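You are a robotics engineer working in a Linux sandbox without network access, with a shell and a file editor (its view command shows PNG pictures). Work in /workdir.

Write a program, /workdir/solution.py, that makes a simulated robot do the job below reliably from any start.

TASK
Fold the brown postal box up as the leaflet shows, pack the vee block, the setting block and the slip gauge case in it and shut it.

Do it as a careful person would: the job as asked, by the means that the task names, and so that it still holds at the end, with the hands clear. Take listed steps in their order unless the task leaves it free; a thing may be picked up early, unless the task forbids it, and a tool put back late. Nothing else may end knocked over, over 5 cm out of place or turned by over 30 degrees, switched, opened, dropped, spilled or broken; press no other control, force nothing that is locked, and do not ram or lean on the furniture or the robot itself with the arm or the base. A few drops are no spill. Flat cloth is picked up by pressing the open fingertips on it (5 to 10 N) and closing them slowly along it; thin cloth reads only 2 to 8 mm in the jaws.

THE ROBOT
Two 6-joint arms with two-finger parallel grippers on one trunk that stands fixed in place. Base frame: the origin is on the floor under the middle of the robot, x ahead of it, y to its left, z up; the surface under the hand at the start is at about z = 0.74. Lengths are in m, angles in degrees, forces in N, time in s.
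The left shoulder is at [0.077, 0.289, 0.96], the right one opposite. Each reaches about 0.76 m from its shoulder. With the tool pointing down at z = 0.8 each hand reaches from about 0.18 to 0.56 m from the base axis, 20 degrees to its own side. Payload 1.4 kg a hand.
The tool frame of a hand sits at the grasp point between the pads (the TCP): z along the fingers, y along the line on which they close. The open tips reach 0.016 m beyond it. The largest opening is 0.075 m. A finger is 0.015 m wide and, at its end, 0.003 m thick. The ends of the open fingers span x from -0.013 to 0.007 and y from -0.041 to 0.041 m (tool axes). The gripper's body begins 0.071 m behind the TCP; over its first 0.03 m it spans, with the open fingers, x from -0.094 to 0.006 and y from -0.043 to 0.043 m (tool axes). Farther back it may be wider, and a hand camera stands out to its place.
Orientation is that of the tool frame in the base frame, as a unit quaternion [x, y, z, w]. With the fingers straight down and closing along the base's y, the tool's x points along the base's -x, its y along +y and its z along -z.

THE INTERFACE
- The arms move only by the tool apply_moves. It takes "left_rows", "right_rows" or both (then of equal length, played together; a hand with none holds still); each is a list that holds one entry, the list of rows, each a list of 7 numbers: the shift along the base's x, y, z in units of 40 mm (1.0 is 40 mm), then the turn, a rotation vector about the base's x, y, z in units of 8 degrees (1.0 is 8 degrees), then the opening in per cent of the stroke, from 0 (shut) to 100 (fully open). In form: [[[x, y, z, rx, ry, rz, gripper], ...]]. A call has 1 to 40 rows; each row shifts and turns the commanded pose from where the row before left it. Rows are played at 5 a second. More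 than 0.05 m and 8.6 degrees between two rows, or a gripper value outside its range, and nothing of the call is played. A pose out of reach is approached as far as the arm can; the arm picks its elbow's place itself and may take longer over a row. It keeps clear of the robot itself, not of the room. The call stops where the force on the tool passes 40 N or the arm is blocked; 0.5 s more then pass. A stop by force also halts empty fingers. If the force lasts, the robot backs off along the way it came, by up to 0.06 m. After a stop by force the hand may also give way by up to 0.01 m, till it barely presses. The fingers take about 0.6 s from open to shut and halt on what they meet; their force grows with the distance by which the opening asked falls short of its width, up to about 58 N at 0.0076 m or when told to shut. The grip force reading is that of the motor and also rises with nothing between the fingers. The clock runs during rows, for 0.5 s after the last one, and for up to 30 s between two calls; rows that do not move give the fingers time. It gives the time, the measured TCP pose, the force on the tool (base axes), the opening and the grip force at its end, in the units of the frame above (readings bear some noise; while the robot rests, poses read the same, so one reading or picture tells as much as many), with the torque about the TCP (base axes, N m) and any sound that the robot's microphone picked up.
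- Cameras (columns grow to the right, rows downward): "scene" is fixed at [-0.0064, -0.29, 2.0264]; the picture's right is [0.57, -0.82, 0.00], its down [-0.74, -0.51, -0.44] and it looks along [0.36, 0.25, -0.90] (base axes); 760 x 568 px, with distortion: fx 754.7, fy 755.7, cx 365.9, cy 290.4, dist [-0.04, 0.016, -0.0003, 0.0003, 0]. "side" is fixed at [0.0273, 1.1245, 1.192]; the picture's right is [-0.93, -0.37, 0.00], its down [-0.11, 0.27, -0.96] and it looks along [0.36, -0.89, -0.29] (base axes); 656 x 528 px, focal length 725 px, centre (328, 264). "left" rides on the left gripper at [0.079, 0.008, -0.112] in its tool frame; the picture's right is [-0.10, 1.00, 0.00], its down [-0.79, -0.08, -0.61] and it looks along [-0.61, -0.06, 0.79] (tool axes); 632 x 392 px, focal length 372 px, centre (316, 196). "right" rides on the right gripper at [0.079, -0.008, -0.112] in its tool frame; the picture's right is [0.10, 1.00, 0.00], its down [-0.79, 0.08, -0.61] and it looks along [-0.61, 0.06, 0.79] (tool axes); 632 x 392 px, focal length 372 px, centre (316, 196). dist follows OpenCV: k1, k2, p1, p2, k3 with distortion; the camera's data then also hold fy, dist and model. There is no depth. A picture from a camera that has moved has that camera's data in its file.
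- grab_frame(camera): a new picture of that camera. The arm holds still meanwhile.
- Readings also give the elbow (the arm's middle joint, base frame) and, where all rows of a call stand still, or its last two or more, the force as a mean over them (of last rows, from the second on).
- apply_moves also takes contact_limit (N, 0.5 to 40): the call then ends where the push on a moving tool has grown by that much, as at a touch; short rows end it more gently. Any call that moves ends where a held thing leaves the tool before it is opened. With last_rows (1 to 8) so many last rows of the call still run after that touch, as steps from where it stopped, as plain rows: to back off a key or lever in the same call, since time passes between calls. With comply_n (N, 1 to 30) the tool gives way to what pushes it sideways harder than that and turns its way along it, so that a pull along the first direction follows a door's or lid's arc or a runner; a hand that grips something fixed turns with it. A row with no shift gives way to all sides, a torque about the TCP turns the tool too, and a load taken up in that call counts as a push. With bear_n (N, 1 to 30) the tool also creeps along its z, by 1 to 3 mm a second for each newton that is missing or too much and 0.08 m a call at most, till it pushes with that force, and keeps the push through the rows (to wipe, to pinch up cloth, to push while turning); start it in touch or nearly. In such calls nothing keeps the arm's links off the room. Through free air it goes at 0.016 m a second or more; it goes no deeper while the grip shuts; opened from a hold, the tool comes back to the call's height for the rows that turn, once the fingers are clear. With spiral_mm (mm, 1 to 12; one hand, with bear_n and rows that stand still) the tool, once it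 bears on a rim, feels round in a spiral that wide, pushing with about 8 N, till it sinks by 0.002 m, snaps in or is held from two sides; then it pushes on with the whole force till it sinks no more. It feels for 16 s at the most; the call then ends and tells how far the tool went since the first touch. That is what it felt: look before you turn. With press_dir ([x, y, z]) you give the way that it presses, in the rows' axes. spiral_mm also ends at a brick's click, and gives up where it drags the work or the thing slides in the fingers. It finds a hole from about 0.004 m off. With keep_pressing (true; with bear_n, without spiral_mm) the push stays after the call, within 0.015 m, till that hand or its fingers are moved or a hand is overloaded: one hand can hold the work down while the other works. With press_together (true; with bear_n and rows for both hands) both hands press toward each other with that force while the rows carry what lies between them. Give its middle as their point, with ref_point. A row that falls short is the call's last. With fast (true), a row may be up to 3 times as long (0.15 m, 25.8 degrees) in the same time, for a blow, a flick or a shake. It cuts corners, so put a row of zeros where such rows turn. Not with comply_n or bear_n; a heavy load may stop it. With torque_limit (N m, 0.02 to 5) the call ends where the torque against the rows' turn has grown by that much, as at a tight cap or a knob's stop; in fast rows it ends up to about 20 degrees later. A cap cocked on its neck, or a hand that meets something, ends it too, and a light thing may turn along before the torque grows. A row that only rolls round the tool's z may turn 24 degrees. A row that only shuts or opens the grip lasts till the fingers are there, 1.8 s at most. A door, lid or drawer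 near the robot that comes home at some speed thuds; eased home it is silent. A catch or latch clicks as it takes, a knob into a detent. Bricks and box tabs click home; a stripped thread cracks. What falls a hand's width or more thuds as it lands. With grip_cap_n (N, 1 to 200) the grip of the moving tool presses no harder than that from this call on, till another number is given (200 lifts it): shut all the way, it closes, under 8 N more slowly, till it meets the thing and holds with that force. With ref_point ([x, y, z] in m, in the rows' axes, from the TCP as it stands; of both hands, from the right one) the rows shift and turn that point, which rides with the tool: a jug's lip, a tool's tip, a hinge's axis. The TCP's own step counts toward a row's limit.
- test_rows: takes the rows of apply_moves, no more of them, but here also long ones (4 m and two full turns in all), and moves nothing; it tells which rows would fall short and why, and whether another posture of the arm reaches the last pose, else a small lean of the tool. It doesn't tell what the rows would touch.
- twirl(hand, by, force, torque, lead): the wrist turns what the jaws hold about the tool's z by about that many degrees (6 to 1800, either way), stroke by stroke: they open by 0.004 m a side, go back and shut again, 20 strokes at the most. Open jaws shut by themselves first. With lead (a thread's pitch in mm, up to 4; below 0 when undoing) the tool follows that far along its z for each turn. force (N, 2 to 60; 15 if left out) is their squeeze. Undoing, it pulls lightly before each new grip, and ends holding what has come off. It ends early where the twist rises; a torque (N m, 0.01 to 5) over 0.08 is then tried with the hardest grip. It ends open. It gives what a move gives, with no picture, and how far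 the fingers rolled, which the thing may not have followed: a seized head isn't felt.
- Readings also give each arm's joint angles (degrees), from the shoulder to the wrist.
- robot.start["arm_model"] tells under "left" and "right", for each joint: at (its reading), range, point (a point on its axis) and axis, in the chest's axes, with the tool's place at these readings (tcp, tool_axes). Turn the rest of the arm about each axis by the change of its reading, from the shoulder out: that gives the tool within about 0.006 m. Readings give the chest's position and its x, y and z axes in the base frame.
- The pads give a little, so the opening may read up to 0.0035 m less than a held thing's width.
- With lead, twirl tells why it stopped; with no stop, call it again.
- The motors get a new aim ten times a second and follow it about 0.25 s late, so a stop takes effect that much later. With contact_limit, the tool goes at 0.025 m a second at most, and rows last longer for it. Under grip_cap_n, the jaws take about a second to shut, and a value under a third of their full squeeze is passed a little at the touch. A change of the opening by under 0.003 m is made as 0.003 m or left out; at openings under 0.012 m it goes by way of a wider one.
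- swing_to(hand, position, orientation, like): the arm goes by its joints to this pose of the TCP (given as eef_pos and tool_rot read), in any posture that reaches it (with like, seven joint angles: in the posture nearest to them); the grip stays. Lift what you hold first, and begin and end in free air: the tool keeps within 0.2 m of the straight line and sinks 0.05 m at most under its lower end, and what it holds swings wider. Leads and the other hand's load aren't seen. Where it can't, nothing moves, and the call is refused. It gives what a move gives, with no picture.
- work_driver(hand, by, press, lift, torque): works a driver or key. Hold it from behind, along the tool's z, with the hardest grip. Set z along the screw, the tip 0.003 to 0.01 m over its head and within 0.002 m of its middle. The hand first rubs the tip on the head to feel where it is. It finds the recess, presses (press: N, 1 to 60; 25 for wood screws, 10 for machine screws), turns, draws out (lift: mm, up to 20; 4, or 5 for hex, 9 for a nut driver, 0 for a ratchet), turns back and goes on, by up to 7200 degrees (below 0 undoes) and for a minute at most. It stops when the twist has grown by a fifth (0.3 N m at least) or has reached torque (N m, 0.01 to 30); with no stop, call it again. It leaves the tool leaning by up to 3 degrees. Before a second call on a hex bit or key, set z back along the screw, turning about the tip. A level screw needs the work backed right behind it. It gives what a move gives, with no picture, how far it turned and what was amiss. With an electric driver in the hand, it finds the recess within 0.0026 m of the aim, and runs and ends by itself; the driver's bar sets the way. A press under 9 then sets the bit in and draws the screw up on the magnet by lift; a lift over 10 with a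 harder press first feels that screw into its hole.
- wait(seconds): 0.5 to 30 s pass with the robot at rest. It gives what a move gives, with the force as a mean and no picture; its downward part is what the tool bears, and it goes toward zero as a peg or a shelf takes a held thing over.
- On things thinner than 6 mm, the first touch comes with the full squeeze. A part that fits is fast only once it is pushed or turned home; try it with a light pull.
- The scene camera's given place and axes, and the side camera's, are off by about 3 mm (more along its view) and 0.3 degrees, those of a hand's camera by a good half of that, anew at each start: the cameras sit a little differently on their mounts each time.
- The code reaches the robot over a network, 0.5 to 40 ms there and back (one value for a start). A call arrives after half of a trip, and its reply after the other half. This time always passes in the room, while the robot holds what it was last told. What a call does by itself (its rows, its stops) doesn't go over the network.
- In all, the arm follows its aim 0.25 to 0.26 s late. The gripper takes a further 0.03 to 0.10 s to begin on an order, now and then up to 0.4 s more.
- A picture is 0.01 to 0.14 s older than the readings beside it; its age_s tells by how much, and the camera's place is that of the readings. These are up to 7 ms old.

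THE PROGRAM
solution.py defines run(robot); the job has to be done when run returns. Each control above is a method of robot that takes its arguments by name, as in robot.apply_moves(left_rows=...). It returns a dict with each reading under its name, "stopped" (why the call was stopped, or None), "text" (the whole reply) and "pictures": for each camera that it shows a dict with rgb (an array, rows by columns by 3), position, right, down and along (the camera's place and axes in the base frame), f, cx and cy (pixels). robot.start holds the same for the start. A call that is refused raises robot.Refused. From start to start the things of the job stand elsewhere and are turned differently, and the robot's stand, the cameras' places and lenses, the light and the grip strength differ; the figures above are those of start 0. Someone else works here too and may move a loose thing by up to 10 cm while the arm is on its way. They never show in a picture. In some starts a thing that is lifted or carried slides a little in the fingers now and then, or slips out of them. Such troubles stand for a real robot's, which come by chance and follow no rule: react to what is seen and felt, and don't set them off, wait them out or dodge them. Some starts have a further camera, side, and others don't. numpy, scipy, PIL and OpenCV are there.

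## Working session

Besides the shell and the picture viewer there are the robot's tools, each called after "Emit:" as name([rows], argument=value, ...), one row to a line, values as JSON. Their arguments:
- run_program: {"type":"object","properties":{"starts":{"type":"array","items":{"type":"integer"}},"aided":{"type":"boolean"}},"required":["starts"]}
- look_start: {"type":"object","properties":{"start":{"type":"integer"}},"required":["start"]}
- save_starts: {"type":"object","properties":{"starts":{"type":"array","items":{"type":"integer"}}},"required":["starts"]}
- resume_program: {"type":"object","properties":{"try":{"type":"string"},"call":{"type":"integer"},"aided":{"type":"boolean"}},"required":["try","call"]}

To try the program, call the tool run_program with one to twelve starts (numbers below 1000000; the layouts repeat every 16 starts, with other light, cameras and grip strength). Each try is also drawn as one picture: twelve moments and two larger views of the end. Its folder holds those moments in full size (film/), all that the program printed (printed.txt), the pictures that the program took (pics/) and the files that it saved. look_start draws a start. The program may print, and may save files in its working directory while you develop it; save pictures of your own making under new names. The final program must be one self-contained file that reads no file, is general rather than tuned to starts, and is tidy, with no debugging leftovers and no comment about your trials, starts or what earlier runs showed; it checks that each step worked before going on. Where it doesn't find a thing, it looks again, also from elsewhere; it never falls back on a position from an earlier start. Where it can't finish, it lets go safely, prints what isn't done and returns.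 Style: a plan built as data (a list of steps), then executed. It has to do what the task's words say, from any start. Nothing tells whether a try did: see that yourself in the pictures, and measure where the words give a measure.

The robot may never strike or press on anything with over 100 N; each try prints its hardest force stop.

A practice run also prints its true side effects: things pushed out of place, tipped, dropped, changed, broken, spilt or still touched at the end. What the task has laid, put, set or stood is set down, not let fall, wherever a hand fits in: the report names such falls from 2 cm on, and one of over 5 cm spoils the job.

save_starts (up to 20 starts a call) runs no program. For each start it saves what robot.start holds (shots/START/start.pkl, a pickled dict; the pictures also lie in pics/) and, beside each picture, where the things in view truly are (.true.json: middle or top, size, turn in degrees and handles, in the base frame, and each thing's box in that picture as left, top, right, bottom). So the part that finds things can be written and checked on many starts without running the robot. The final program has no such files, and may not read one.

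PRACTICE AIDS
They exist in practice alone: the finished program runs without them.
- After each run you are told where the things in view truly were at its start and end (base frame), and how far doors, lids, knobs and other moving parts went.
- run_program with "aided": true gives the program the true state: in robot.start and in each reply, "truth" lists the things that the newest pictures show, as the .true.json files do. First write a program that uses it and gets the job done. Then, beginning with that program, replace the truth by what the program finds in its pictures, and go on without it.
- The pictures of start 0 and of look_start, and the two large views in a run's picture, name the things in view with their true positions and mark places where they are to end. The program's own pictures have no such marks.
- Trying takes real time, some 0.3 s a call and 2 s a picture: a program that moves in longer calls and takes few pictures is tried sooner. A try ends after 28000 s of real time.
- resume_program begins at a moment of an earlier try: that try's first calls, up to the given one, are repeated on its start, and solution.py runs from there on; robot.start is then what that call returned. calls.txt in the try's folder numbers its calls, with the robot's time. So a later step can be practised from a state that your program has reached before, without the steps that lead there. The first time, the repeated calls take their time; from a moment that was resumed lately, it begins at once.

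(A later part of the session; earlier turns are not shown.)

Emit:
run_program(starts=[100,101,102,103,104,105,106,107])

```text
start 100: the program ran to its end; ended at 1072 s after 462 calls; force stops 0; side effects: none; picture: runs/164_start100/film.png
truly, at the start (base frame, m): brown postal box middle [0.377, 0.148, 0.741], turned -55.0 degrees; vee block middle [0.652, -0.135, 0.752], turned -51.0 degrees; brown postal box inside top [0.378, 0.149, 0.743], turned -55.0 degrees; setting block middle [0.594, -0.062, 0.75], turned -152.0 degrees; slip gauge case middle [0.717, -0.023, 0.751], turned 67.0 degrees; brown postal box right front ear middle [0.36, 0.013, 0.741], turned to 0.0 degrees (shut 90.0, open 0.0); brown postal box left front ear middle [0.244, 0.177, 0.741], turned to 0.0 degrees (shut 90.0, open 0.0); brown postal box inner wall middle [0.266, 0.07, 0.741], turned to 0.0 degrees (shut 90.0, open 0.0); brown postal box left side middle [0.319, 0.23, 0.741], turned to 0.0 degrees (shut 90.0, open 0.0); brown postal box wall top middle [0.284, 0.083, 0.741], turned to 0.0 degrees (shut 90.0, open 0.0); brown postal box front wall middle [0.303, 0.096, 0.741], turned to -0.0 degrees (shut 90.0, open 0.0); brown postal box right side middle [0.435, 0.066, 0.741], turned to 0.0 degrees (shut 90.0, open 0.0); brown postal box left back ear middle [0.393, 0.282, 0.741], turned to 0.0 degrees (shut 90.0, open 0.0); brown postal box back wall middle [0.451, 0.2, 0.741], turned to -0.0 degrees (shut 90.0, open 0.0); brown postal box right back ear middle [0.508, 0.118, 0.741], turned to 0.0 degrees (shut 90.0, open 0.0); brown postal box left lid wing middle [0.471, 0.325, 0.741], turned to 0.0 degrees (shut 90.0, open 0.0)
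truly, at the end (base frame, m): brown postal box middle [0.397, 0.153, 0.741], turned -10.0 degrees; vee block middle [0.431, 0.124, 0.755], turned -99.0 degrees; brown postal box inside top [0.397, 0.155, 0.743], turned -10.0 degrees; setting block middle [0.377, 0.128, 0.753], turned 169.0 degrees; slip gauge case middle [0.403, 0.193, 0.754], turned -11.0 degrees; brown postal box left back ear middle [0.351, 0.231, 0.759], turned to 89.4 degrees (shut 90.0, open 0.0); brown postal box back wall middle [0.41, 0.225, 0.761], turned to 86.6 degrees (shut 90.0, open 0.0); brown postal box left lid wing middle [0.322, 0.171, 0.766], turned to 91.1 degrees (shut 90.0, open 0.0); brown postal box left side middle [0.318, 0.168, 0.761], turned to 92.0 degrees (shut 90.0, open 0.0); brown postal box lid middle [0.398, 0.16, 0.78], turned to 93.0 degrees (shut 90.0, open 0.0); brown postal box right back ear middle [0.468, 0.21, 0.76], turned to 89.3 degrees (shut 90.0, open 0.0); brown postal box right lid wing middle [0.473, 0.144, 0.766], turned to 91.3 degrees (shut 90.0, open 0.0); brown postal box left front ear middle [0.328, 0.096, 0.759], turned to 89.5 degrees (shut 90.0, open 0.0); brown postal box wall top middle [0.385, 0.086, 0.779], turned to 89.6 degrees (shut 90.0, open 0.0); brown postal box lid flap middle [0.386, 0.094, 0.766], turned to 86.0 degrees (shut 90.0, open 0.0); brown postal box right side middle [0.477, 0.139, 0.761], turned to 91.4 degrees (shut 90.0, open 0.0)
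truly, parts that move: brown postal box right front ear turns from 90 (shut) to 0 (open) degrees: 0 at the start, -34.5 to 90 on the way, 89.5 at the end; brown postal box left front ear turns from 90 (shut) to 0 (open) degrees: 0 at the start, -35.1 to 91.9 on the way, 89.5 at the end; brown postal box inner wall turns from 90 (shut) to 0 (open) degrees: 0 at the start, 0 to 110.9 on the way, 89.4 at the end; brown postal box left side turns from 90 (shut) to 0 (open) degrees: 0 at the start, 0 to 149.6 on the way, 92 at the end; brown postal box wall top turns from 90 (shut) to 0 (open) degrees: 0 at the start, 0 to 97.9 on the way, 89.6 at the end; brown postal box front wall turns from 90 (shut) to 0 (open) degrees: -0 at the start, -0 to 90.7 on the way, 89.2 at the end; brown postal box right side turns from 90 (shut) to 0 (open) degrees: 0 at the start, 0 to 148.8 on the way, 91.4 at the end; brown postal box left back ear turns from 90 (shut) to 0 (open) degrees: 0 at the start, -32.2 to 89.4 on the way, 89.4 at the end

start 101: the program ran to its end; ended at 1146 s after 526 calls; force stops 0; side effects: none; picture: runs/164_start101/film.png
truly, at the start (base frame, m): brown postal box middle [0.327, 0.159, 0.741], turned 156.0 degrees; vee block middle [0.552, 0.074, 0.752], turned 115.0 degrees; brown postal box inside top [0.326, 0.157, 0.743], turned 156.0 degrees; setting block middle [0.387, -0.158, 0.75], turned -143.0 degrees; slip gauge case middle [0.68, 0.029, 0.751], turned -40.0 degrees; brown postal box left lid wing middle [0.338, -0.041, 0.741], turned to 0.0 degrees (shut 90.0, open 0.0); brown postal box lid flap middle [0.223, -0.076, 0.741], turned to 0.0 degrees (shut 90.0, open 0.0); brown postal box front wall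 middle [0.364, 0.242, 0.741], turned to -0.0 degrees (shut 90.0, open 0.0); brown postal box lid middle [0.255, -0.002, 0.741], turned to -0.0 degrees (shut 90.0, open 0.0); brown postal box wall top middle [0.373, 0.262, 0.741], turned to -0.0 degrees (shut 90.0, open 0.0); brown postal box inner wall middle [0.382, 0.283, 0.741], turned to 0.0 degrees (shut 90.0, open 0.0); brown postal box left front ear middle [0.456, 0.202, 0.741], turned to -0.0 degrees (shut 90.0, open 0.0); brown postal box left back ear middle [0.382, 0.036, 0.741], turned to 0.0 degrees (shut 90.0, open 0.0); brown postal box left side middle [0.419, 0.118, 0.741], turned to 0.0 degrees (shut 90.0, open 0.0); brown postal box right front ear middle [0.272, 0.284, 0.741], turned to 0.0 degrees (shut 90.0, open 0.0); brown postal box right side middle [0.235, 0.2, 0.741], turned to 0.0 degrees (shut 90.0, open 0.0)
truly, at the end (base frame, m): brown postal box middle [0.402, 0.074, 0.741], turned -13.0 degrees; vee block middle [0.432, 0.04, 0.755], turned 77.0 degrees; brown postal box inside top [0.402, 0.076, 0.743], turned -13.0 degrees; setting block middle [0.363, 0.057, 0.753], turned 167.0 degrees; slip gauge case middle [0.403, 0.117, 0.754], turned -13.0 degrees; box leaflet middle [0.566, 0.438, 0.873], turned -69.0 degrees; brown postal box left back ear middle [0.36, 0.155, 0.759], turned to 89.4 degrees (shut 90.0, open 0.0); brown postal box back wall middle [0.418, 0.145, 0.761], turned to 86.9 degrees (shut 90.0, open 0.0); brown postal box left lid wing middle [0.329, 0.097, 0.762], turned to 93.2 degrees (shut 90.0, open 0.0); brown postal box left side middle [0.323, 0.093, 0.761], turned to 91.9 degrees (shut 90.0, open 0.0); brown postal box lid middle [0.403, 0.081,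 0.776], turned to 95.9 degrees (shut 90.0, open 0.0); brown postal box wall top middle [0.386, 0.008, 0.779], turned to 91.9 degrees (shut 90.0, open 0.0); brown postal box front wall middle [0.385, 0.004, 0.761], turned to 89.2 degrees (shut 90.0, open 0.0); brown postal box left front ear middle [0.33, 0.021, 0.759], turned to 89.5 degrees (shut 90.0, open 0.0); brown postal box inner wall middle [0.387, 0.011, 0.76], turned to 87.0 degrees (shut 90.0, open 0.0); brown postal box lid flap middle [0.388, 0.016, 0.758], turned to 83.4 degrees (shut 90.0, open 0.0)
truly, parts that move: brown postal box left lid wing turns from 90 (shut) to 0 (open) degrees: 0 at the start, 0 to 140.7 on the way, 93.2 at the end; brown postal box lid flap turns from 90 (shut) to 0 (open) degrees: 0 at the start, -1.4 to 100 on the way, 83.4 at the end; brown postal box front wall turns from 90 (shut) to 0 (open) degrees: -0 at the start, -0 to 90.7 on the way, 89.2 at the end; brown postal box lid turns from 90 (shut) to 0 (open) degrees: -0 at the start, -0.8 to 95.9 on the way, 95.9 at the end; brown postal box wall top turns from 90 (shut) to 0 (open) degrees: -0 at the start, -0 to 98 on the way, 91.9 at the end; brown postal box inner wall turns from 90 (shut) to 0 (open) degrees: 0 at the start, 0 to 112.2 on the way, 87 at the end; brown postal box left front ear turns from 90 (shut) to 0 (open) degrees: -0 at the start, -39.5 to 90.4 on the way, 89.5 at the end; brown postal box left back ear turns from 90 (shut) to 0 (open) degrees: 0 at the start, -33.3 to 90 on the way, 89.4 at the end
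pack the setting block: stopped in row 7 (right hand): the held thing left the tool; the commanded pose is now the measured one

start 102: the program ran to its end; ended at 1231 s after 556 calls; force stops 0; side effects: none; picture: runs/164_start102/film.png
truly, at the start (base frame, m): brown postal box middle [0.359, 0.158, 0.741], turned -47.0 degrees; vee block middle [0.534, 0.017, 0.752], turned -32.0 degrees; brown postal box inside top [0.36, 0.159, 0.743], turned -47.0 degrees; setting block middle [0.544, -0.196, 0.75], turned 86.0 degrees; slip gauge case middle [0.636, 0.139, 0.751], turned 136.0 degrees; brown postal box left side middle [0.29, 0.232, 0.741], turned to 0.0 degrees (shut 90.0, open 0.0); brown postal box back wall middle [0.425, 0.22, 0.741], turned to -0.0 degrees (shut 90.0, open 0.0); brown postal box left back ear middle [0.356, 0.293, 0.741], turned to 0.0 degrees (shut 90.0, open 0.0); brown postal box front wall middle [0.292, 0.096, 0.741], turned to -0.0 degrees (shut 90.0, open 0.0); brown postal box left front ear middle [0.223, 0.169, 0.741], turned to 0.0 degrees (shut 90.0, open 0.0); brown postal box wall top middle [0.276, 0.081, 0.741], turned to 0.0 degrees (shut 90.0, open 0.0); brown postal box right side middle [0.427, 0.084, 0.741], turned to 0.0 degrees (shut 90.0, open 0.0); brown postal box inner wall middle [0.26, 0.066, 0.741], turned to 0.0 degrees (shut 90.0, open 0.0); brown postal box right back ear middle [0.493, 0.146, 0.741], turned to 0.0 degrees (shut 90.0, open 0.0); brown postal box lid middle [0.488, 0.278, 0.741], turned to 0.0 degrees (shut 90.0, open 0.0); brown postal box right front ear middle [0.36, 0.022, 0.741], turned to 0.0 degrees (shut 90.0, open 0.0)
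truly, at the end (base frame, m): brown postal box middle [0.396, 0.087, 0.741], turned -14.0 degrees; vee block middle [0.426, 0.054, 0.755], turned -103.0 degrees; brown postal box inside top [0.396, 0.089, 0.743], turned -14.0 degrees; setting block middle [0.361, 0.069, 0.753], turned -14.0 degrees; slip gauge case middle [0.405, 0.126, 0.754], turned 167.0 degrees; brown postal box left back ear middle [0.355, 0.168, 0.76], turned to 89.3 degrees (shut 90.0, open 0.0); box leaflet middle [0.582, 0.497, 0.873], turned -49.0 degrees; brown postal box back wall middle [0.414, 0.158, 0.761], turned to 86.8 degrees (shut 90.0, open 0.0); brown postal box left lid wing middle [0.323, 0.11, 0.763], turned to 91.4 degrees (shut 90.0, open 0.0); brown postal box left side middle [0.317, 0.107, 0.761], turned to 91.8 degrees (shut 90.0, open 0.0); brown postal box lid middle [0.398, 0.094, 0.778], turned to 94.7 degrees (shut 90.0, open 0.0); brown postal box right back ear middle [0.47, 0.139, 0.76], turned to 89.3 degrees (shut 90.0, open 0.0); brown postal box wall top middle [0.379, 0.021, 0.779], turned to 91.7 degrees (shut 90.0, open 0.0); brown postal box front wall middle [0.379, 0.017, 0.761], turned to 89.2 degrees (shut 90.0, open 0.0); brown postal box left front ear middle [0.324, 0.035, 0.76], turned to 89.5 degrees (shut 90.0, open 0.0); brown postal box inner wall middle [0.38, 0.024, 0.761], turned to 87.3 degrees (shut 90.0, open 0.0)
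truly, parts that move: brown postal box left side turns from 90 (shut) to 0 (open) degrees: 0 at the start, 0 to 142.5 on the way, 91.8 at the end; brown postal box back wall turns from 90 (shut) to 0 (open) degrees: -0 at the start, -0.1 to 90.7 on the way, 86.8 at the end; brown postal box left back ear turns from 90 (shut) to 0 (open) degrees: 0 at the start, -18.9 to 90.1 on the way, 89.3 at the end; brown postal box front wall turns from 90 (shut) to 0 (open) degrees: -0 at the start, -0 to 90.7 on the way, 89.2 at the end; brown postal box left front ear turns from 90 (shut) to 0 (open) degrees: 0 at the start, -31.8 to 93.1 on the way, 89.5 at the end; brown postal box wall top turns from 90 (shut) to 0 (open) degrees: 0 at the start, 0 to 98 on the way, 91.7 at the end; brown postal box right side turns from 90 (shut) to 0 (open) degrees: 0 at the start, 0 to 149.3 on the way, 91.3 at the end; brown postal box inner wall turns from 90 (shut) to 0 (open) degrees: 0 at the start, 0 to 113.8 on the way, 87.3 at the end

start 103: the program ran to its end; ended at 1164 s after 525 calls; force stops 0; side effects: none; picture: runs/164_start103/film.png
truly, at the start (base frame, m): brown postal box middle [0.376, 0.185, 0.741], turned -56.0 degrees; vee block middle [0.565, -0.147, 0.752], turned -65.0 degrees; brown postal box inside top [0.377, 0.186, 0.743], turned -56.0 degrees; setting block middle [0.505, -0.09, 0.75], turned 25.0 degrees; slip gauge case middle [0.554, 0.016, 0.751], turned 26.0 degrees; brown postal box front wall middle [0.301, 0.134, 0.741], turned to -0.0 degrees (shut 90.0, open 0.0); brown postal box wall top middle [0.282, 0.121, 0.741], turned to 0.0 degrees (shut 90.0, open 0.0); brown postal box right side middle [0.432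, 0.102, 0.741], turned to 0.0 degrees (shut 90.0, open 0.0); brown postal box left side middle [0.319, 0.268, 0.741], turned to 0.0 degrees (shut 90.0, open 0.0); brown postal box inner wall middle [0.264, 0.109, 0.741], turned to 0.0 degrees (shut 90.0, open 0.0); brown postal box back wall middle [0.451, 0.236, 0.741], turned to -0.0 degrees (shut 90.0, open 0.0); brown postal box right front ear middle [0.356, 0.05, 0.741], turned to 0.0 degrees (shut 90.0, open 0.0); brown postal box left front ear middle [0.244, 0.216, 0.741], turned to 0.0 degrees (shut 90.0, open 0.0); brown postal box right back ear middle [0.507, 0.152, 0.741], turned to 0.0 degrees (shut 90.0, open 0.0); brown postal box left back ear middle [0.394, 0.318, 0.741], turned to 0.0 degrees (shut 90.0, open 0.0); brown postal box lid middle [0.522, 0.284, 0.741], turned to 0.0 degrees (shut 90.0, open 0.0)
truly, at the end (base frame, m): brown postal box middle [0.396, 0.109, 0.741], turned -12.0 degrees; vee block middle [0.426, 0.077, 0.755], turned -102.0 degrees; brown postal box inside top [0.396, 0.111, 0.743], turned -12.0 degrees; setting block middle [0.362, 0.092, 0.753], turned -12.0 degrees; slip gauge case middle [0.403, 0.145, 0.754], turned -12.0 degrees; brown postal box left back ear middle [0.352, 0.188, 0.759], turned to 89.4 degrees (shut 90.0, open 0.0); brown postal box back wall middle [0.411, 0.181, 0.761], turned to 86.9 degrees (shut 90.0, open 0.0); brown postal box left lid wing middle [0.322, 0.13, 0.762], turned to 91.6 degrees (shut 90.0, open 0.0); brown postal box left side middle [0.317, 0.126, 0.761], turned to 92.0 degrees (shut 90.0, open 0.0); brown postal box lid middle [0.398, 0.116, 0.776], turned to 95.9 degrees (shut 90.0, open 0.0); brown postal box right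 back ear middle [0.468, 0.165, 0.76], turned to 89.4 degrees (shut 90.0, open 0.0); brown postal box right lid wing middle [0.472, 0.099, 0.762], turned to 91.4 degrees (shut 90.0, open 0.0); brown postal box left front ear middle [0.326, 0.054, 0.759], turned to 89.5 degrees (shut 90.0, open 0.0); brown postal box right side middle [0.475, 0.093, 0.761], turned to 91.8 degrees (shut 90.0, open 0.0); brown postal box wall top middle [0.382, 0.042, 0.779], turned to 89.4 degrees (shut 90.0, open 0.0); brown postal box inner wall middle [0.383, 0.046, 0.761], turned to 89.5 degrees (shut 90.0, open 0.0)
truly, parts that move: brown postal box front wall turns from 90 (shut) to 0 (open) degrees: -0 at the start, -0.1 to 90.7 on the way, 89.2 at the end; brown postal box wall top turns from 90 (shut) to 0 (open) degrees: 0 at the start, 0 to 98.4 on the way, 89.4 at the end; brown postal box right side turns from 90 (shut) to 0 (open) degrees: 0 at the start, 0 to 149.8 on the way, 91.8 at the end; brown postal box left side turns from 90 (shut) to 0 (open) degrees: 0 at the start, 0 to 149 on the way, 92 at the end; brown postal box inner wall turns from 90 (shut) to 0 (open) degrees: 0 at the start, 0 to 111.9 on the way, 89.5 at the end; brown postal box back wall turns from 90 (shut) to 0 (open) degrees: -0 at the start, -0.1 to 90.7 on the way, 86.9 at the end; brown postal box right front ear turns from 90 (shut) to 0 (open) degrees: 0 at the start, -33.1 to 91.3 on the way, 89.5 at the end; brown postal box left front ear turns from 90 (shut) to 0 (open) degrees: 0 at the start, -39.9 to 90 on the way, 89.5 at the end
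turn the wing- in: the left hand fell short

start 104: the program ran to its end; ended at 1135 s after 509 calls; force stops 0; side effects: none; picture: runs/164_start104/film.png
truly, at the start (base frame, m): brown postal box middle [0.4, 0.185, 0.741], turned 11.0 degrees; vee block middle [0.441, -0.069, 0.752], turned -178.0 degrees; brown postal box inside top [0.4, 0.187, 0.743], turned 11.0 degrees; setting block middle [0.628, 0.003, 0.75], turned -154.0 degrees; slip gauge case middle [0.62, 0.161, 0.751], turned 163.0 degrees; brown postal box left back ear middle [0.284, 0.255, 0.741], turned to 0.0 degrees (shut 90.0, open 0.0); brown postal box back wall middle [0.383, 0.274, 0.741], turned to -0.0 degrees (shut 90.0, open 0.0); brown postal box left side middle [0.301, 0.166, 0.741], turned to 0.0 degrees (shut 90.0, open 0.0); brown postal box left lid wing middle [0.277, 0.344, 0.741], turned to 0.0 degrees (shut 90.0, open 0.0); brown postal box lid middle [0.367, 0.358, 0.741], turned to 0.0 degrees (shut 90.0, open 0.0); brown postal box left front ear middle [0.318, 0.076, 0.741], turned to 0.0 degrees (shut 90.0, open 0.0); brown postal box right back ear middle [0.482, 0.292, 0.741], turned to 0.0 degrees (shut 90.0, open 0.0); brown postal box lid flap middle [0.352, 0.438, 0.741], turned to 0.0 degrees (shut 90.0, open 0.0); brown postal box right lid wing middle [0.456, 0.378, 0.741], turned to 0.0 degrees (shut 90.0, open 0.0); brown postal box front wall middle [0.417, 0.096, 0.741], turned to -0.0 degrees (shut 90.0, open 0.0); brown postal box right side middle [0.499, 0.204, 0.741], turned to 0.0 degrees (shut 90.0, open 0.0)
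truly, at the end (base frame, m): brown postal box middle [0.432, 0.067, 0.741], turned -11.0 degrees; vee block middle [0.466, 0.032, 0.755], turned 81.0 degrees; brown postal box inside top [0.432, 0.069, 0.743], turned -11.0 degrees; setting block middle [0.401, 0.05, 0.753], turned 173.0 degrees; slip gauge case middle [0.437, 0.102, 0.754], turned 170.0 degrees; box leaflet middle [0.582, 0.471, 0.873], turned -46.0 degrees; brown postal box left back ear middle [0.387, 0.145, 0.759], turned to 89.3 degrees (shut 90.0, open 0.0); brown postal box back wall middle [0.445, 0.138, 0.761], turned to 86.6 degrees (shut 90.0, open 0.0); brown postal box left lid wing middle [0.358, 0.086, 0.766], turned to 93.3 degrees (shut 90.0, open 0.0); brown postal box left side middle [0.352, 0.082, 0.761], turned to 92.0 degrees (shut 90.0, open 0.0); brown postal box wall top middle [0.419, 0.0, 0.779], turned to 90.6 degrees (shut 90.0, open 0.0); brown postal box left front ear middle [0.363, 0.011, 0.759], turned to 89.5 degrees (shut 90.0, open 0.0); brown postal box lid middle [0.433, 0.074, 0.78], turned to 92.8 degrees (shut 90.0, open 0.0); brown postal box front wall middle [0.418, -0.004, 0.761], turned to 89.2 degrees (shut 90.0, open 0.0); brown postal box right back ear middle [0.503, 0.123, 0.76], turned to 89.3 degrees (shut 90.0, open 0.0); brown postal box inner wall middle [0.42, 0.003, 0.761], turned to 88.4 degrees (shut 90.0, open 0.0)
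truly, parts that move: brown postal box left back ear turns from 90 (shut) to 0 (open) degrees: 0 at the start, -37.6 to 89.3 on the way, 89.3 at the end; brown postal box back wall turns from 90 (shut) to 0 (open) degrees: -0 at the start, -0.1 to 86.6 on the way, 86.6 at the end; brown postal box left side turns from 90 (shut) to 0 (open) degrees: 0 at the start, -0.7 to 151 on the way, 92 at the end; brown postal box left lid wing turns from 90 (shut) to 0 (open) degrees: 0 at the start, 0 to 143.7 on the way, 93.3 at the end; brown postal box lid turns from 90 (shut) to 0 (open) degrees: 0 at the start, -0.7 to 92.8 on the way, 92.8 at the end; brown postal box left front ear turns from 90 (shut) to 0 (open) degrees: 0 at the start, -37.7 to 90 on the way, 89.5 at the end; brown postal box right back ear turns from 90 (shut) to 0 (open) degrees: 0 at the start, -44.8 to 89.3 on the way, 89.3 at the end; brown postal box lid flap turns from 90 (shut) to 0 (open) degrees: 0 at the start, -1.5 to 126.7 on the way, 86.2 at the end

start 105: the program ran to its end; ended at 1221 s after 541 calls; force stops 0; side effects: none; picture: runs/164_start105/film.png
truly, at the start (base frame, m): brown postal box middle [0.35, 0.055, 0.741], turned -30.0 degrees; vee block middle [0.491, -0.073, 0.752], turned 108.0 degrees; brown postal box inside top [0.351, 0.057, 0.743], turned -30.0 degrees; setting block middle [0.622, -0.153, 0.75], turned 74.0 degrees; slip gauge case middle [0.582, -0.021, 0.751], turned 125.0 degrees; brown postal box right front ear middle [0.39, -0.074, 0.741], turned to 0.0 degrees (shut 90.0, open 0.0); brown postal box inner wall middle [0.282, -0.061, 0.741], turned to -0.0 degrees (shut 90.0, open 0.0); brown postal box wall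 top middle [0.293, -0.042, 0.741], turned to -0.0 degrees (shut 90.0, open 0.0); brown postal box front wall middle [0.304, -0.023, 0.741], turned to -0.0 degrees (shut 90.0, open 0.0); brown postal box left side middle [0.263, 0.106, 0.741], turned to 0.0 degrees (shut 90.0, open 0.0); brown postal box right side middle [0.437, 0.005, 0.741], turned to 0.0 degrees (shut 90.0, open 0.0); brown postal box left front ear middle [0.217, 0.027, 0.741], turned to -0.0 degrees (shut 90.0, open 0.0); brown postal box left back ear middle [0.308, 0.184, 0.741], turned to 0.0 degrees (shut 90.0, open 0.0); brown postal box back wall middle [0.395, 0.134, 0.741], turned to -0.0 degrees (shut 90.0, open 0.0); brown postal box left lid wing middle [0.361, 0.256, 0.741], turned to 0.0 degrees (shut 90.0, open 0.0); brown postal box right back ear middle [0.482, 0.083, 0.741], turned to 0.0 degrees (shut 90.0, open 0.0)
truly, at the end (base frame, m): brown postal box middle [0.397, 0.126, 0.741], turned 2.0 degrees; vee block middle [0.438, 0.1, 0.755], turned 92.0 degrees; brown postal box inside top [0.397, 0.128, 0.743], turned 2.0 degrees; setting block middle [0.364, 0.097, 0.753], turned 3.0 degrees; slip gauge case middle [0.388, 0.167, 0.754], turned -178.0 degrees; brown postal box left back ear middle [0.335, 0.192, 0.76], turned to 89.4 degrees (shut 90.0, open 0.0); brown postal box back wall middle [0.394, 0.198, 0.761], turned to 86.9 degrees (shut 90.0, open 0.0); brown postal box right back ear middle [0.454, 0.197, 0.76], turned to 89.3 degrees (shut 90.0, open 0.0); brown postal box lid middle [0.397, 0.133, 0.776], turned to 95.9 degrees (shut 90.0, open 0.0); brown postal box left lid wing middle [0.32, 0.128, 0.762], turned to 92.5 degrees (shut 90.0, open 0.0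); brown postal box left side middle [0.316, 0.123, 0.761], turned to 91.7 degrees (shut 90.0, open 0.0); brown postal box right lid wing middle [0.472, 0.134, 0.762], turned to 94.8 degrees (shut 90.0, open 0.0); brown postal box right side middle [0.478, 0.129, 0.761], turned to 90.5 degrees (shut 90.0, open 0.0); brown postal box wall top middle [0.4, 0.057, 0.779], turned to 92.1 degrees (shut 90.0, open 0.0); brown postal box left front ear middle [0.342, 0.055, 0.76], turned to 89.5 degrees (shut 90.0, open 0.0); brown postal box lid flap middle [0.399, 0.066, 0.758], turned to 83.4 degrees (shut 90.0, open 0.0)
truly, parts that move: brown postal box right front ear turns from 90 (shut) to 0 (open) degrees: 0 at the start, -34 to 90 on the way, 89.5 at the end; brown postal box inner wall turns from 90 (shut) to 0 (open) degrees: -0 at the start, -0 to 112.3 on the way, 86.9 at the end; brown postal box wall top turns from 90 (shut) to 0 (open) degrees: -0 at the start, -0 to 97.9 on the way, 92.1 at the end; brown postal box front wall turns from 90 (shut) to 0 (open) degrees: -0 at the start, -0.1 to 90.7 on the way, 89.2 at the end; brown postal box left side turns from 90 (shut) to 0 (open) degrees: 0 at the start, -0.7 to 154.4 on the way, 91.7 at the end; brown postal box right side turns from 90 (shut) to 0 (open) degrees: 0 at the start, 0 to 147.9 on the way, 90.5 at the end; brown postal box left front ear turns from 90 (shut) to 0 (open) degrees: -0 at the start, -57.1 to 90 on the way, 89.5 at the end; brown postal box left back ear turns from 90 (shut) to 0 (open) degrees: 0 at the start, -58.7 to 90.1 on the way, 89.4 at the end
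pack the slip gauge case: the item is not in the fingers

start 106: the program ran to its end; ended at 1160 s after 512 calls; force stops 0; side effects: none; picture: runs/164_start106/film.png
truly, at the start (base frame, m): brown postal box middle [0.454, 0.24, 0.741], turned -18.0 degrees; vee block middle [0.722, 0.026, 0.752], turned 140.0 degrees; brown postal box inside top [0.455, 0.242, 0.743], turned -18.0 degrees; setting block middle [0.466, -0.09, 0.75], turned 66.0 degrees; slip gauge case middle [0.558, 0.012, 0.751], turned 5.0 degrees; brown postal box left front ear middle [0.33, 0.184, 0.741], turned to 0.0 degrees (shut 90.0, open 0.0); brown postal box left side middle [0.358, 0.271, 0.741], turned to 0.0 degrees (shut 90.0, open 0.0); brown postal box front wall middle [0.426, 0.154, 0.741], turned to -0.0 degrees (shut 90.0, open 0.0); brown postal box wall top middle [0.419, 0.132, 0.741], turned to 0.0 degrees (shut 90.0, open 0.0); brown postal box inner wall middle [0.412, 0.112, 0.741], turned to 0.0 degrees (shut 90.0, open 0.0); brown postal box left back ear middle [0.387, 0.357, 0.741], turned to 0.0 degrees (shut 90.0, open 0.0); brown postal box back wall middle [0.482, 0.326, 0.741], turned to -0.0 degrees (shut 90.0, open 0.0); brown postal box right front ear middle [0.521, 0.122, 0.741], turned to 0.0 degrees (shut 90.0, open 0.0); brown postal box right side middle [0.55, 0.209, 0.741], turned to 0.0 degrees (shut 90.0, open 0.0); brown postal box left lid wing middle [0.423, 0.438, 0.741], turned to 0.0 degrees (shut 90.0, open 0.0); brown postal box right back ear middle [0.577, 0.295, 0.741], turned to 0.0 degrees (shut 90.0, open 0.0)
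truly, at the end (base frame, m): brown postal box middle [0.404, 0.129, 0.741], turned 3.0 degrees; vee block middle [0.44, 0.105, 0.755], turned 94.0 degrees; brown postal box inside top [0.404, 0.131, 0.743], turned 3.0 degrees; setting block middle [0.374, 0.101, 0.753], turned 4.0 degrees; slip gauge case middle [0.405, 0.172, 0.754], turned 5.0 degrees; brown postal box left back ear middle [0.341, 0.194, 0.759], turned to 89.4 degrees (shut 90.0, open 0.0); brown postal box back wall middle [0.4, 0.202, 0.761], turned to 86.7 degrees (shut 90.0, open 0.0); brown postal box right back ear middle [0.46, 0.201, 0.76], turned to 89.2 degrees (shut 90.0, open 0.0); brown postal box lid middle [0.404, 0.136, 0.778], turned to 94.2 degrees (shut 90.0, open 0.0); brown postal box left lid wing middle [0.328, 0.129, 0.764], turned to 93.6 degrees (shut 90.0, open 0.0); brown postal box left side middle [0.323, 0.124, 0.761], turned to 91.9 degrees (shut 90.0, open 0.0); brown postal box right lid wing middle [0.48, 0.138, 0.764], turned to 92.9 degrees (shut 90.0, open 0.0); brown postal box right side middle [0.486, 0.134, 0.761], turned to 89.5 degrees (shut 90.0, open 0.0); brown postal box wall top middle [0.408, 0.06, 0.779], turned to 91.2 degrees (shut 90.0, open 0.0); brown postal box lid flap middle [0.407, 0.069, 0.762], turned to 85.0 degrees (shut 90.0, open 0.0); brown postal box left front ear middle [0.351, 0.057, 0.759], turned to 89.5 degrees (shut 90.0, open 0.0)
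truly, parts that move: brown postal box left front ear turns from 90 (shut) to 0 (open) degrees: 0 at the start, -39.4 to 89.9 on the way, 89.5 at the end; brown postal box left side turns from 90 (shut) to 0 (open) degrees: 0 at the start, -0.4 to 149 on the way, 91.9 at the end; brown postal box front wall turns from 90 (shut) to 0 (open) degrees: -0 at the start, -0.1 to 90.7 on the way, 89.2 at the end; brown postal box wall top turns from 90 (shut) to 0 (open) degrees: 0 at the start, 0 to 97.6 on the way, 91.2 at the end; brown postal box inner wall turns from 90 (shut) to 0 (open) degrees: 0 at the start, 0 to 110.5 on the way, 87.8 at the end; brown postal box left back ear turns from 90 (shut) to 0 (open) degrees: 0 at the start, -39.9 to 89.4 on the way, 89.4 at the end; brown postal box back wall turns from 90 (shut) to 0 (open) degrees: -0 at the start, -0.2 to 90.7 on the way, 86.7 at the end; brown postal box right front ear turns from 90 (shut) to 0 (open) degrees: 0 at the start, -24.5 to 90.1 on the way, 89.5 at the end

start 107: the program ran to its end; ended at 1171 s after 527 calls; force stops 0; side effects: none; picture: runs/164_start107/film.png
truly, at the start (base frame, m): brown postal box middle [0.358, 0.062, 0.741], turned -75.0 degrees; vee block middle [0.449, -0.068, 0.752], turned 95.0 degrees; brown postal box inside top [0.36, 0.063, 0.743], turned -75.0 degrees; setting block middle [0.509, -0.147, 0.75], turned 166.0 degrees; slip gauge case middle [0.603, -0.093, 0.751], turned 35.0 degrees; brown postal box left side middle [0.332, 0.159, 0.741], turned to 0.0 degrees (shut 90.0, open 0.0); brown postal box left front ear middle [0.244, 0.135, 0.741], turned to 0.0 degrees (shut 90.0, open 0.0); brown postal box right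 front ear middle [0.296, -0.059, 0.741], turned to 0.0 degrees (shut 90.0, open 0.0); brown postal box front wall middle [0.271, 0.038, 0.741], turned to -0.0 degrees (shut 90.0, open 0.0); brown postal box left back ear middle [0.419, 0.182, 0.741], turned to 0.0 degrees (shut 90.0, open 0.0); brown postal box wall top middle [0.249, 0.033, 0.741], turned to 0.0 degrees (shut 90.0, open 0.0); brown postal box right side middle [0.385, -0.035, 0.741], turned to 0.0 degrees (shut 90.0, open 0.0); brown postal box inner wall middle [0.228, 0.027, 0.741], turned to 0.0 degrees (shut 90.0, open 0.0); brown postal box back wall middle [0.446, 0.086, 0.741], turned to -0.0 degrees (shut 90.0, open 0.0); brown postal box right back ear middle [0.471, -0.011, 0.741], turned to 0.0 degrees (shut 90.0, open 0.0); brown postal box left lid wing middle [0.507, 0.197, 0.741], turned to 0.0 degrees (shut 90.0, open 0.0)
truly, at the end (base frame, m): brown postal box middle [0.398, 0.072, 0.741], turned -13.0 degrees; vee block middle [0.43, 0.037, 0.755], turned 77.0 degrees; brown postal box inside top [0.398, 0.073, 0.743], turned -13.0 degrees; setting block middle [0.363, 0.054, 0.753], turned 167.0 degrees; slip gauge case middle [0.406, 0.106, 0.754], turned -11.0 degrees; brown postal box left back ear middle [0.355, 0.151, 0.76], turned to 89.3 degrees (shut 90.0, open 0.0); brown postal box back wall middle [0.414, 0.143, 0.761], turned to 86.7 degrees (shut 90.0, open 0.0); brown postal box left lid wing middle [0.324, 0.093, 0.765], turned to 92.3 degrees (shut 90.0, open 0.0); brown postal box left side middle [0.319, 0.089, 0.761], turned to 91.8 degrees (shut 90.0, open 0.0); brown postal box wall top middle [0.383, 0.005, 0.779], turned to 89.8 degrees (shut 90.0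, open 0.0); brown postal box right back ear middle [0.471, 0.125, 0.76], turned to 89.3 degrees (shut 90.0, open 0.0); brown postal box lid middle [0.4, 0.079, 0.779], turned to 93.7 degrees (shut 90.0, open 0.0); brown postal box front wall middle [0.382, 0.001, 0.761], turned to 89.2 degrees (shut 90.0, open 0.0); brown postal box left front ear middle [0.327, 0.017, 0.76], turned to 89.5 degrees (shut 90.0, open 0.0); brown postal box inner wall middle [0.384, 0.008, 0.761], turned to 89.2 degrees (shut 90.0, open 0.0); brown postal box lid flap middle [0.385, 0.013, 0.764], turned to 85.5 degrees (shut 90.0, open 0.0)
truly, parts that move: brown postal box left side turns from 90 (shut) to 0 (open) degrees: 0 at the start, 0 to 153.1 on the way, 91.8 at the end; brown postal box left front ear turns from 90 (shut) to 0 (open) degrees: 0 at the start, -51.4 to 90 on the way, 89.5 at the end; brown postal box right front ear turns from 90 (shut) to 0 (open) degrees: 0 at the start, -35.6 to 90.1 on the way, 89.5 at the end; brown postal box front wall turns from 90 (shut) to 0 (open) degrees: -0 at the start, -0 to 90.7 on the way, 89.2 at the end; brown postal box left back ear turns from 90 (shut) to 0 (open) degrees: 0 at the start, -53.6 to 89.3 on the way, 89.3 at the end; brown postal box wall top turns from 90 (shut) to 0 (open) degrees: 0 at the start, 0 to 98.1 on the way, 89.8 at the end; brown postal box right side turns from 90 (shut) to 0 (open) degrees: 0 at the start, 0 to 150.4 on the way, 91.4 at the end; brown postal box inner wall turns from 90 (shut) to 0 (open) degrees: 0 at the start, 0 to 115.2 on the way, 89.2 at the end
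```

View /workdir/runs/164_start104/film.png

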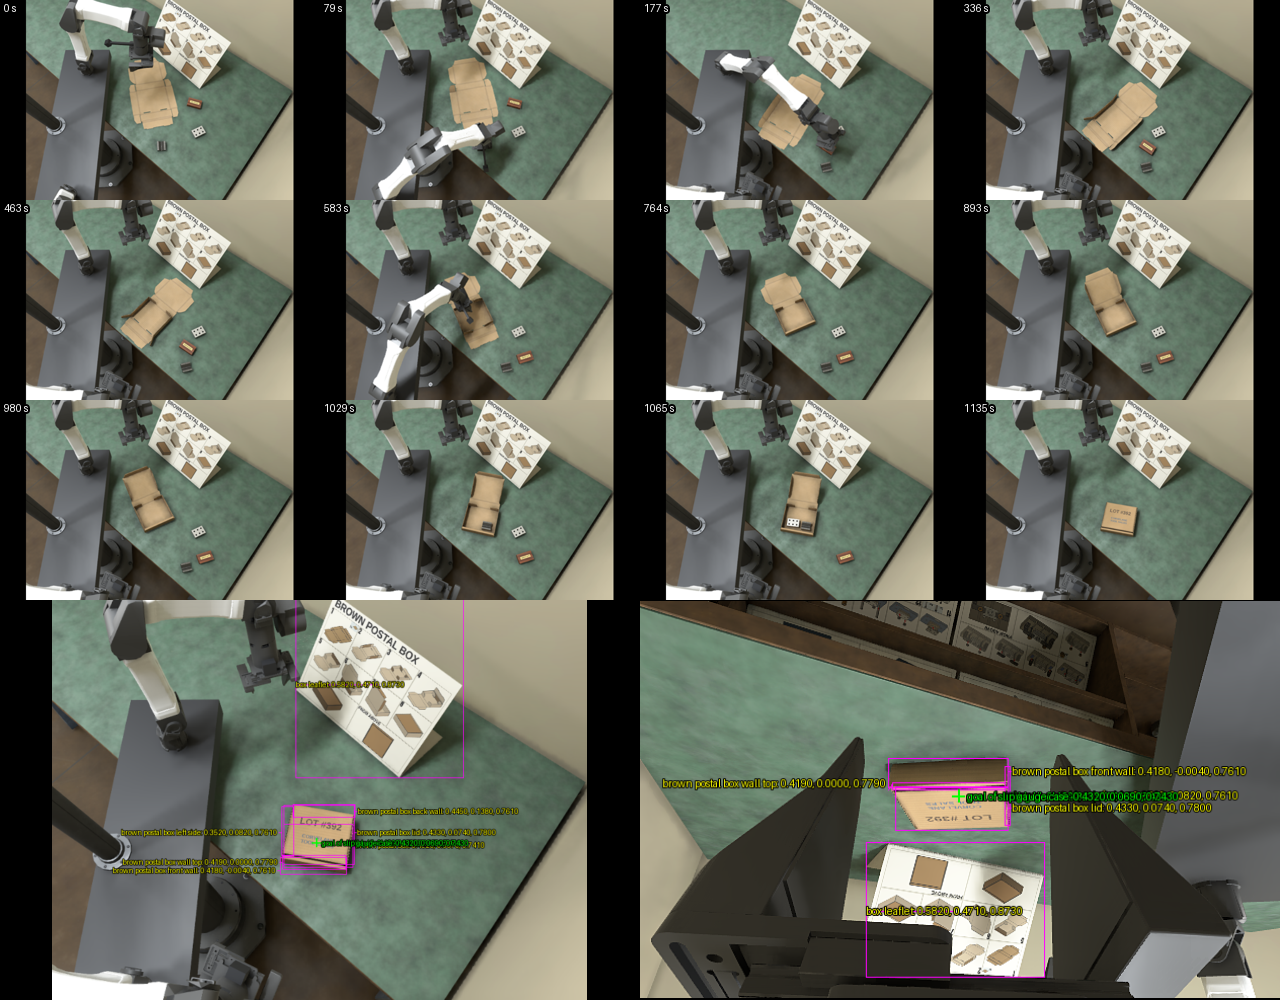

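```bash
cd /workdir; sort -n /tmp/mem.txt | tail -1; pkill -f "free -m"; ls runs/164_start104 runs/164_start104/film; ls runs/164_start104/pics | tail -8; cat dev/mont.py
```

```text
runs/164_start104:
calls.txt
film
film.png
pics
printed.txt
solution.py

runs/164_start104/film:
00_0s.png
01_79s.png
02_177s.png
03_336s.png
04_463s.png
05_583s.png
06_764s.png
07_893s.png
08_980s.png
09_1029s.png
10_1065s.png
11_1135s.png
539_left.json
539_left.png
548_scene.json
548_scene.png
549_left.json
549_left.png
550_right.json
550_right.png
import sys,cv2,pickle,numpy as np,glob
def load(f):
    if f.endswith('.pkl'): return pickle.load(open(f,'rb'))[0]['rgb'][...,::-1].copy()
    return cv2.imread(f)
def mont(fs,cols=3,w=None,gamma=1.0,out='/workdir/v/a.png'):
    ims=[]
    for f in fs:
        im=load(f) if isinstance(f,str) else f
        if gamma!=1: im=(255*(im/255.)**gamma).astype(np.uint8)
        ww=w or im.shape[1]; im=cv2.resize(im,(ww,int(im.shape[0]*ww/im.shape[1])),interpolation=cv2.INTER_AREA if ww<im.shape[1] else cv2.INTER_CUBIC)
        if isinstance(f,str): cv2.putText(im,f.split('/')[-1][:-4],(4,14),0,.5,(0,255,255),1)
        ims.append(im)
    h=max(i.shape[0] for i in ims);ww=max(i.shape[1] for i in ims)
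    rows=-(-len(ims)//cols); o=np.zeros((rows*h,cols*ww,3),np.uint8)
    for k,i in enumerate(ims): o[k//cols*h:k//cols*h+i.shape[0],k%cols*ww:k%cols*ww+i.shape[1]]=i
    cv2.imwrite(out,o)
if __name__=='__main__':
    mont(sys.argv[4:],int(sys.argv[1]),int(sys.argv[2]),float(sys.argv[3]))sort: cannot read: /tmp/mem.txt: No such file or directory
```

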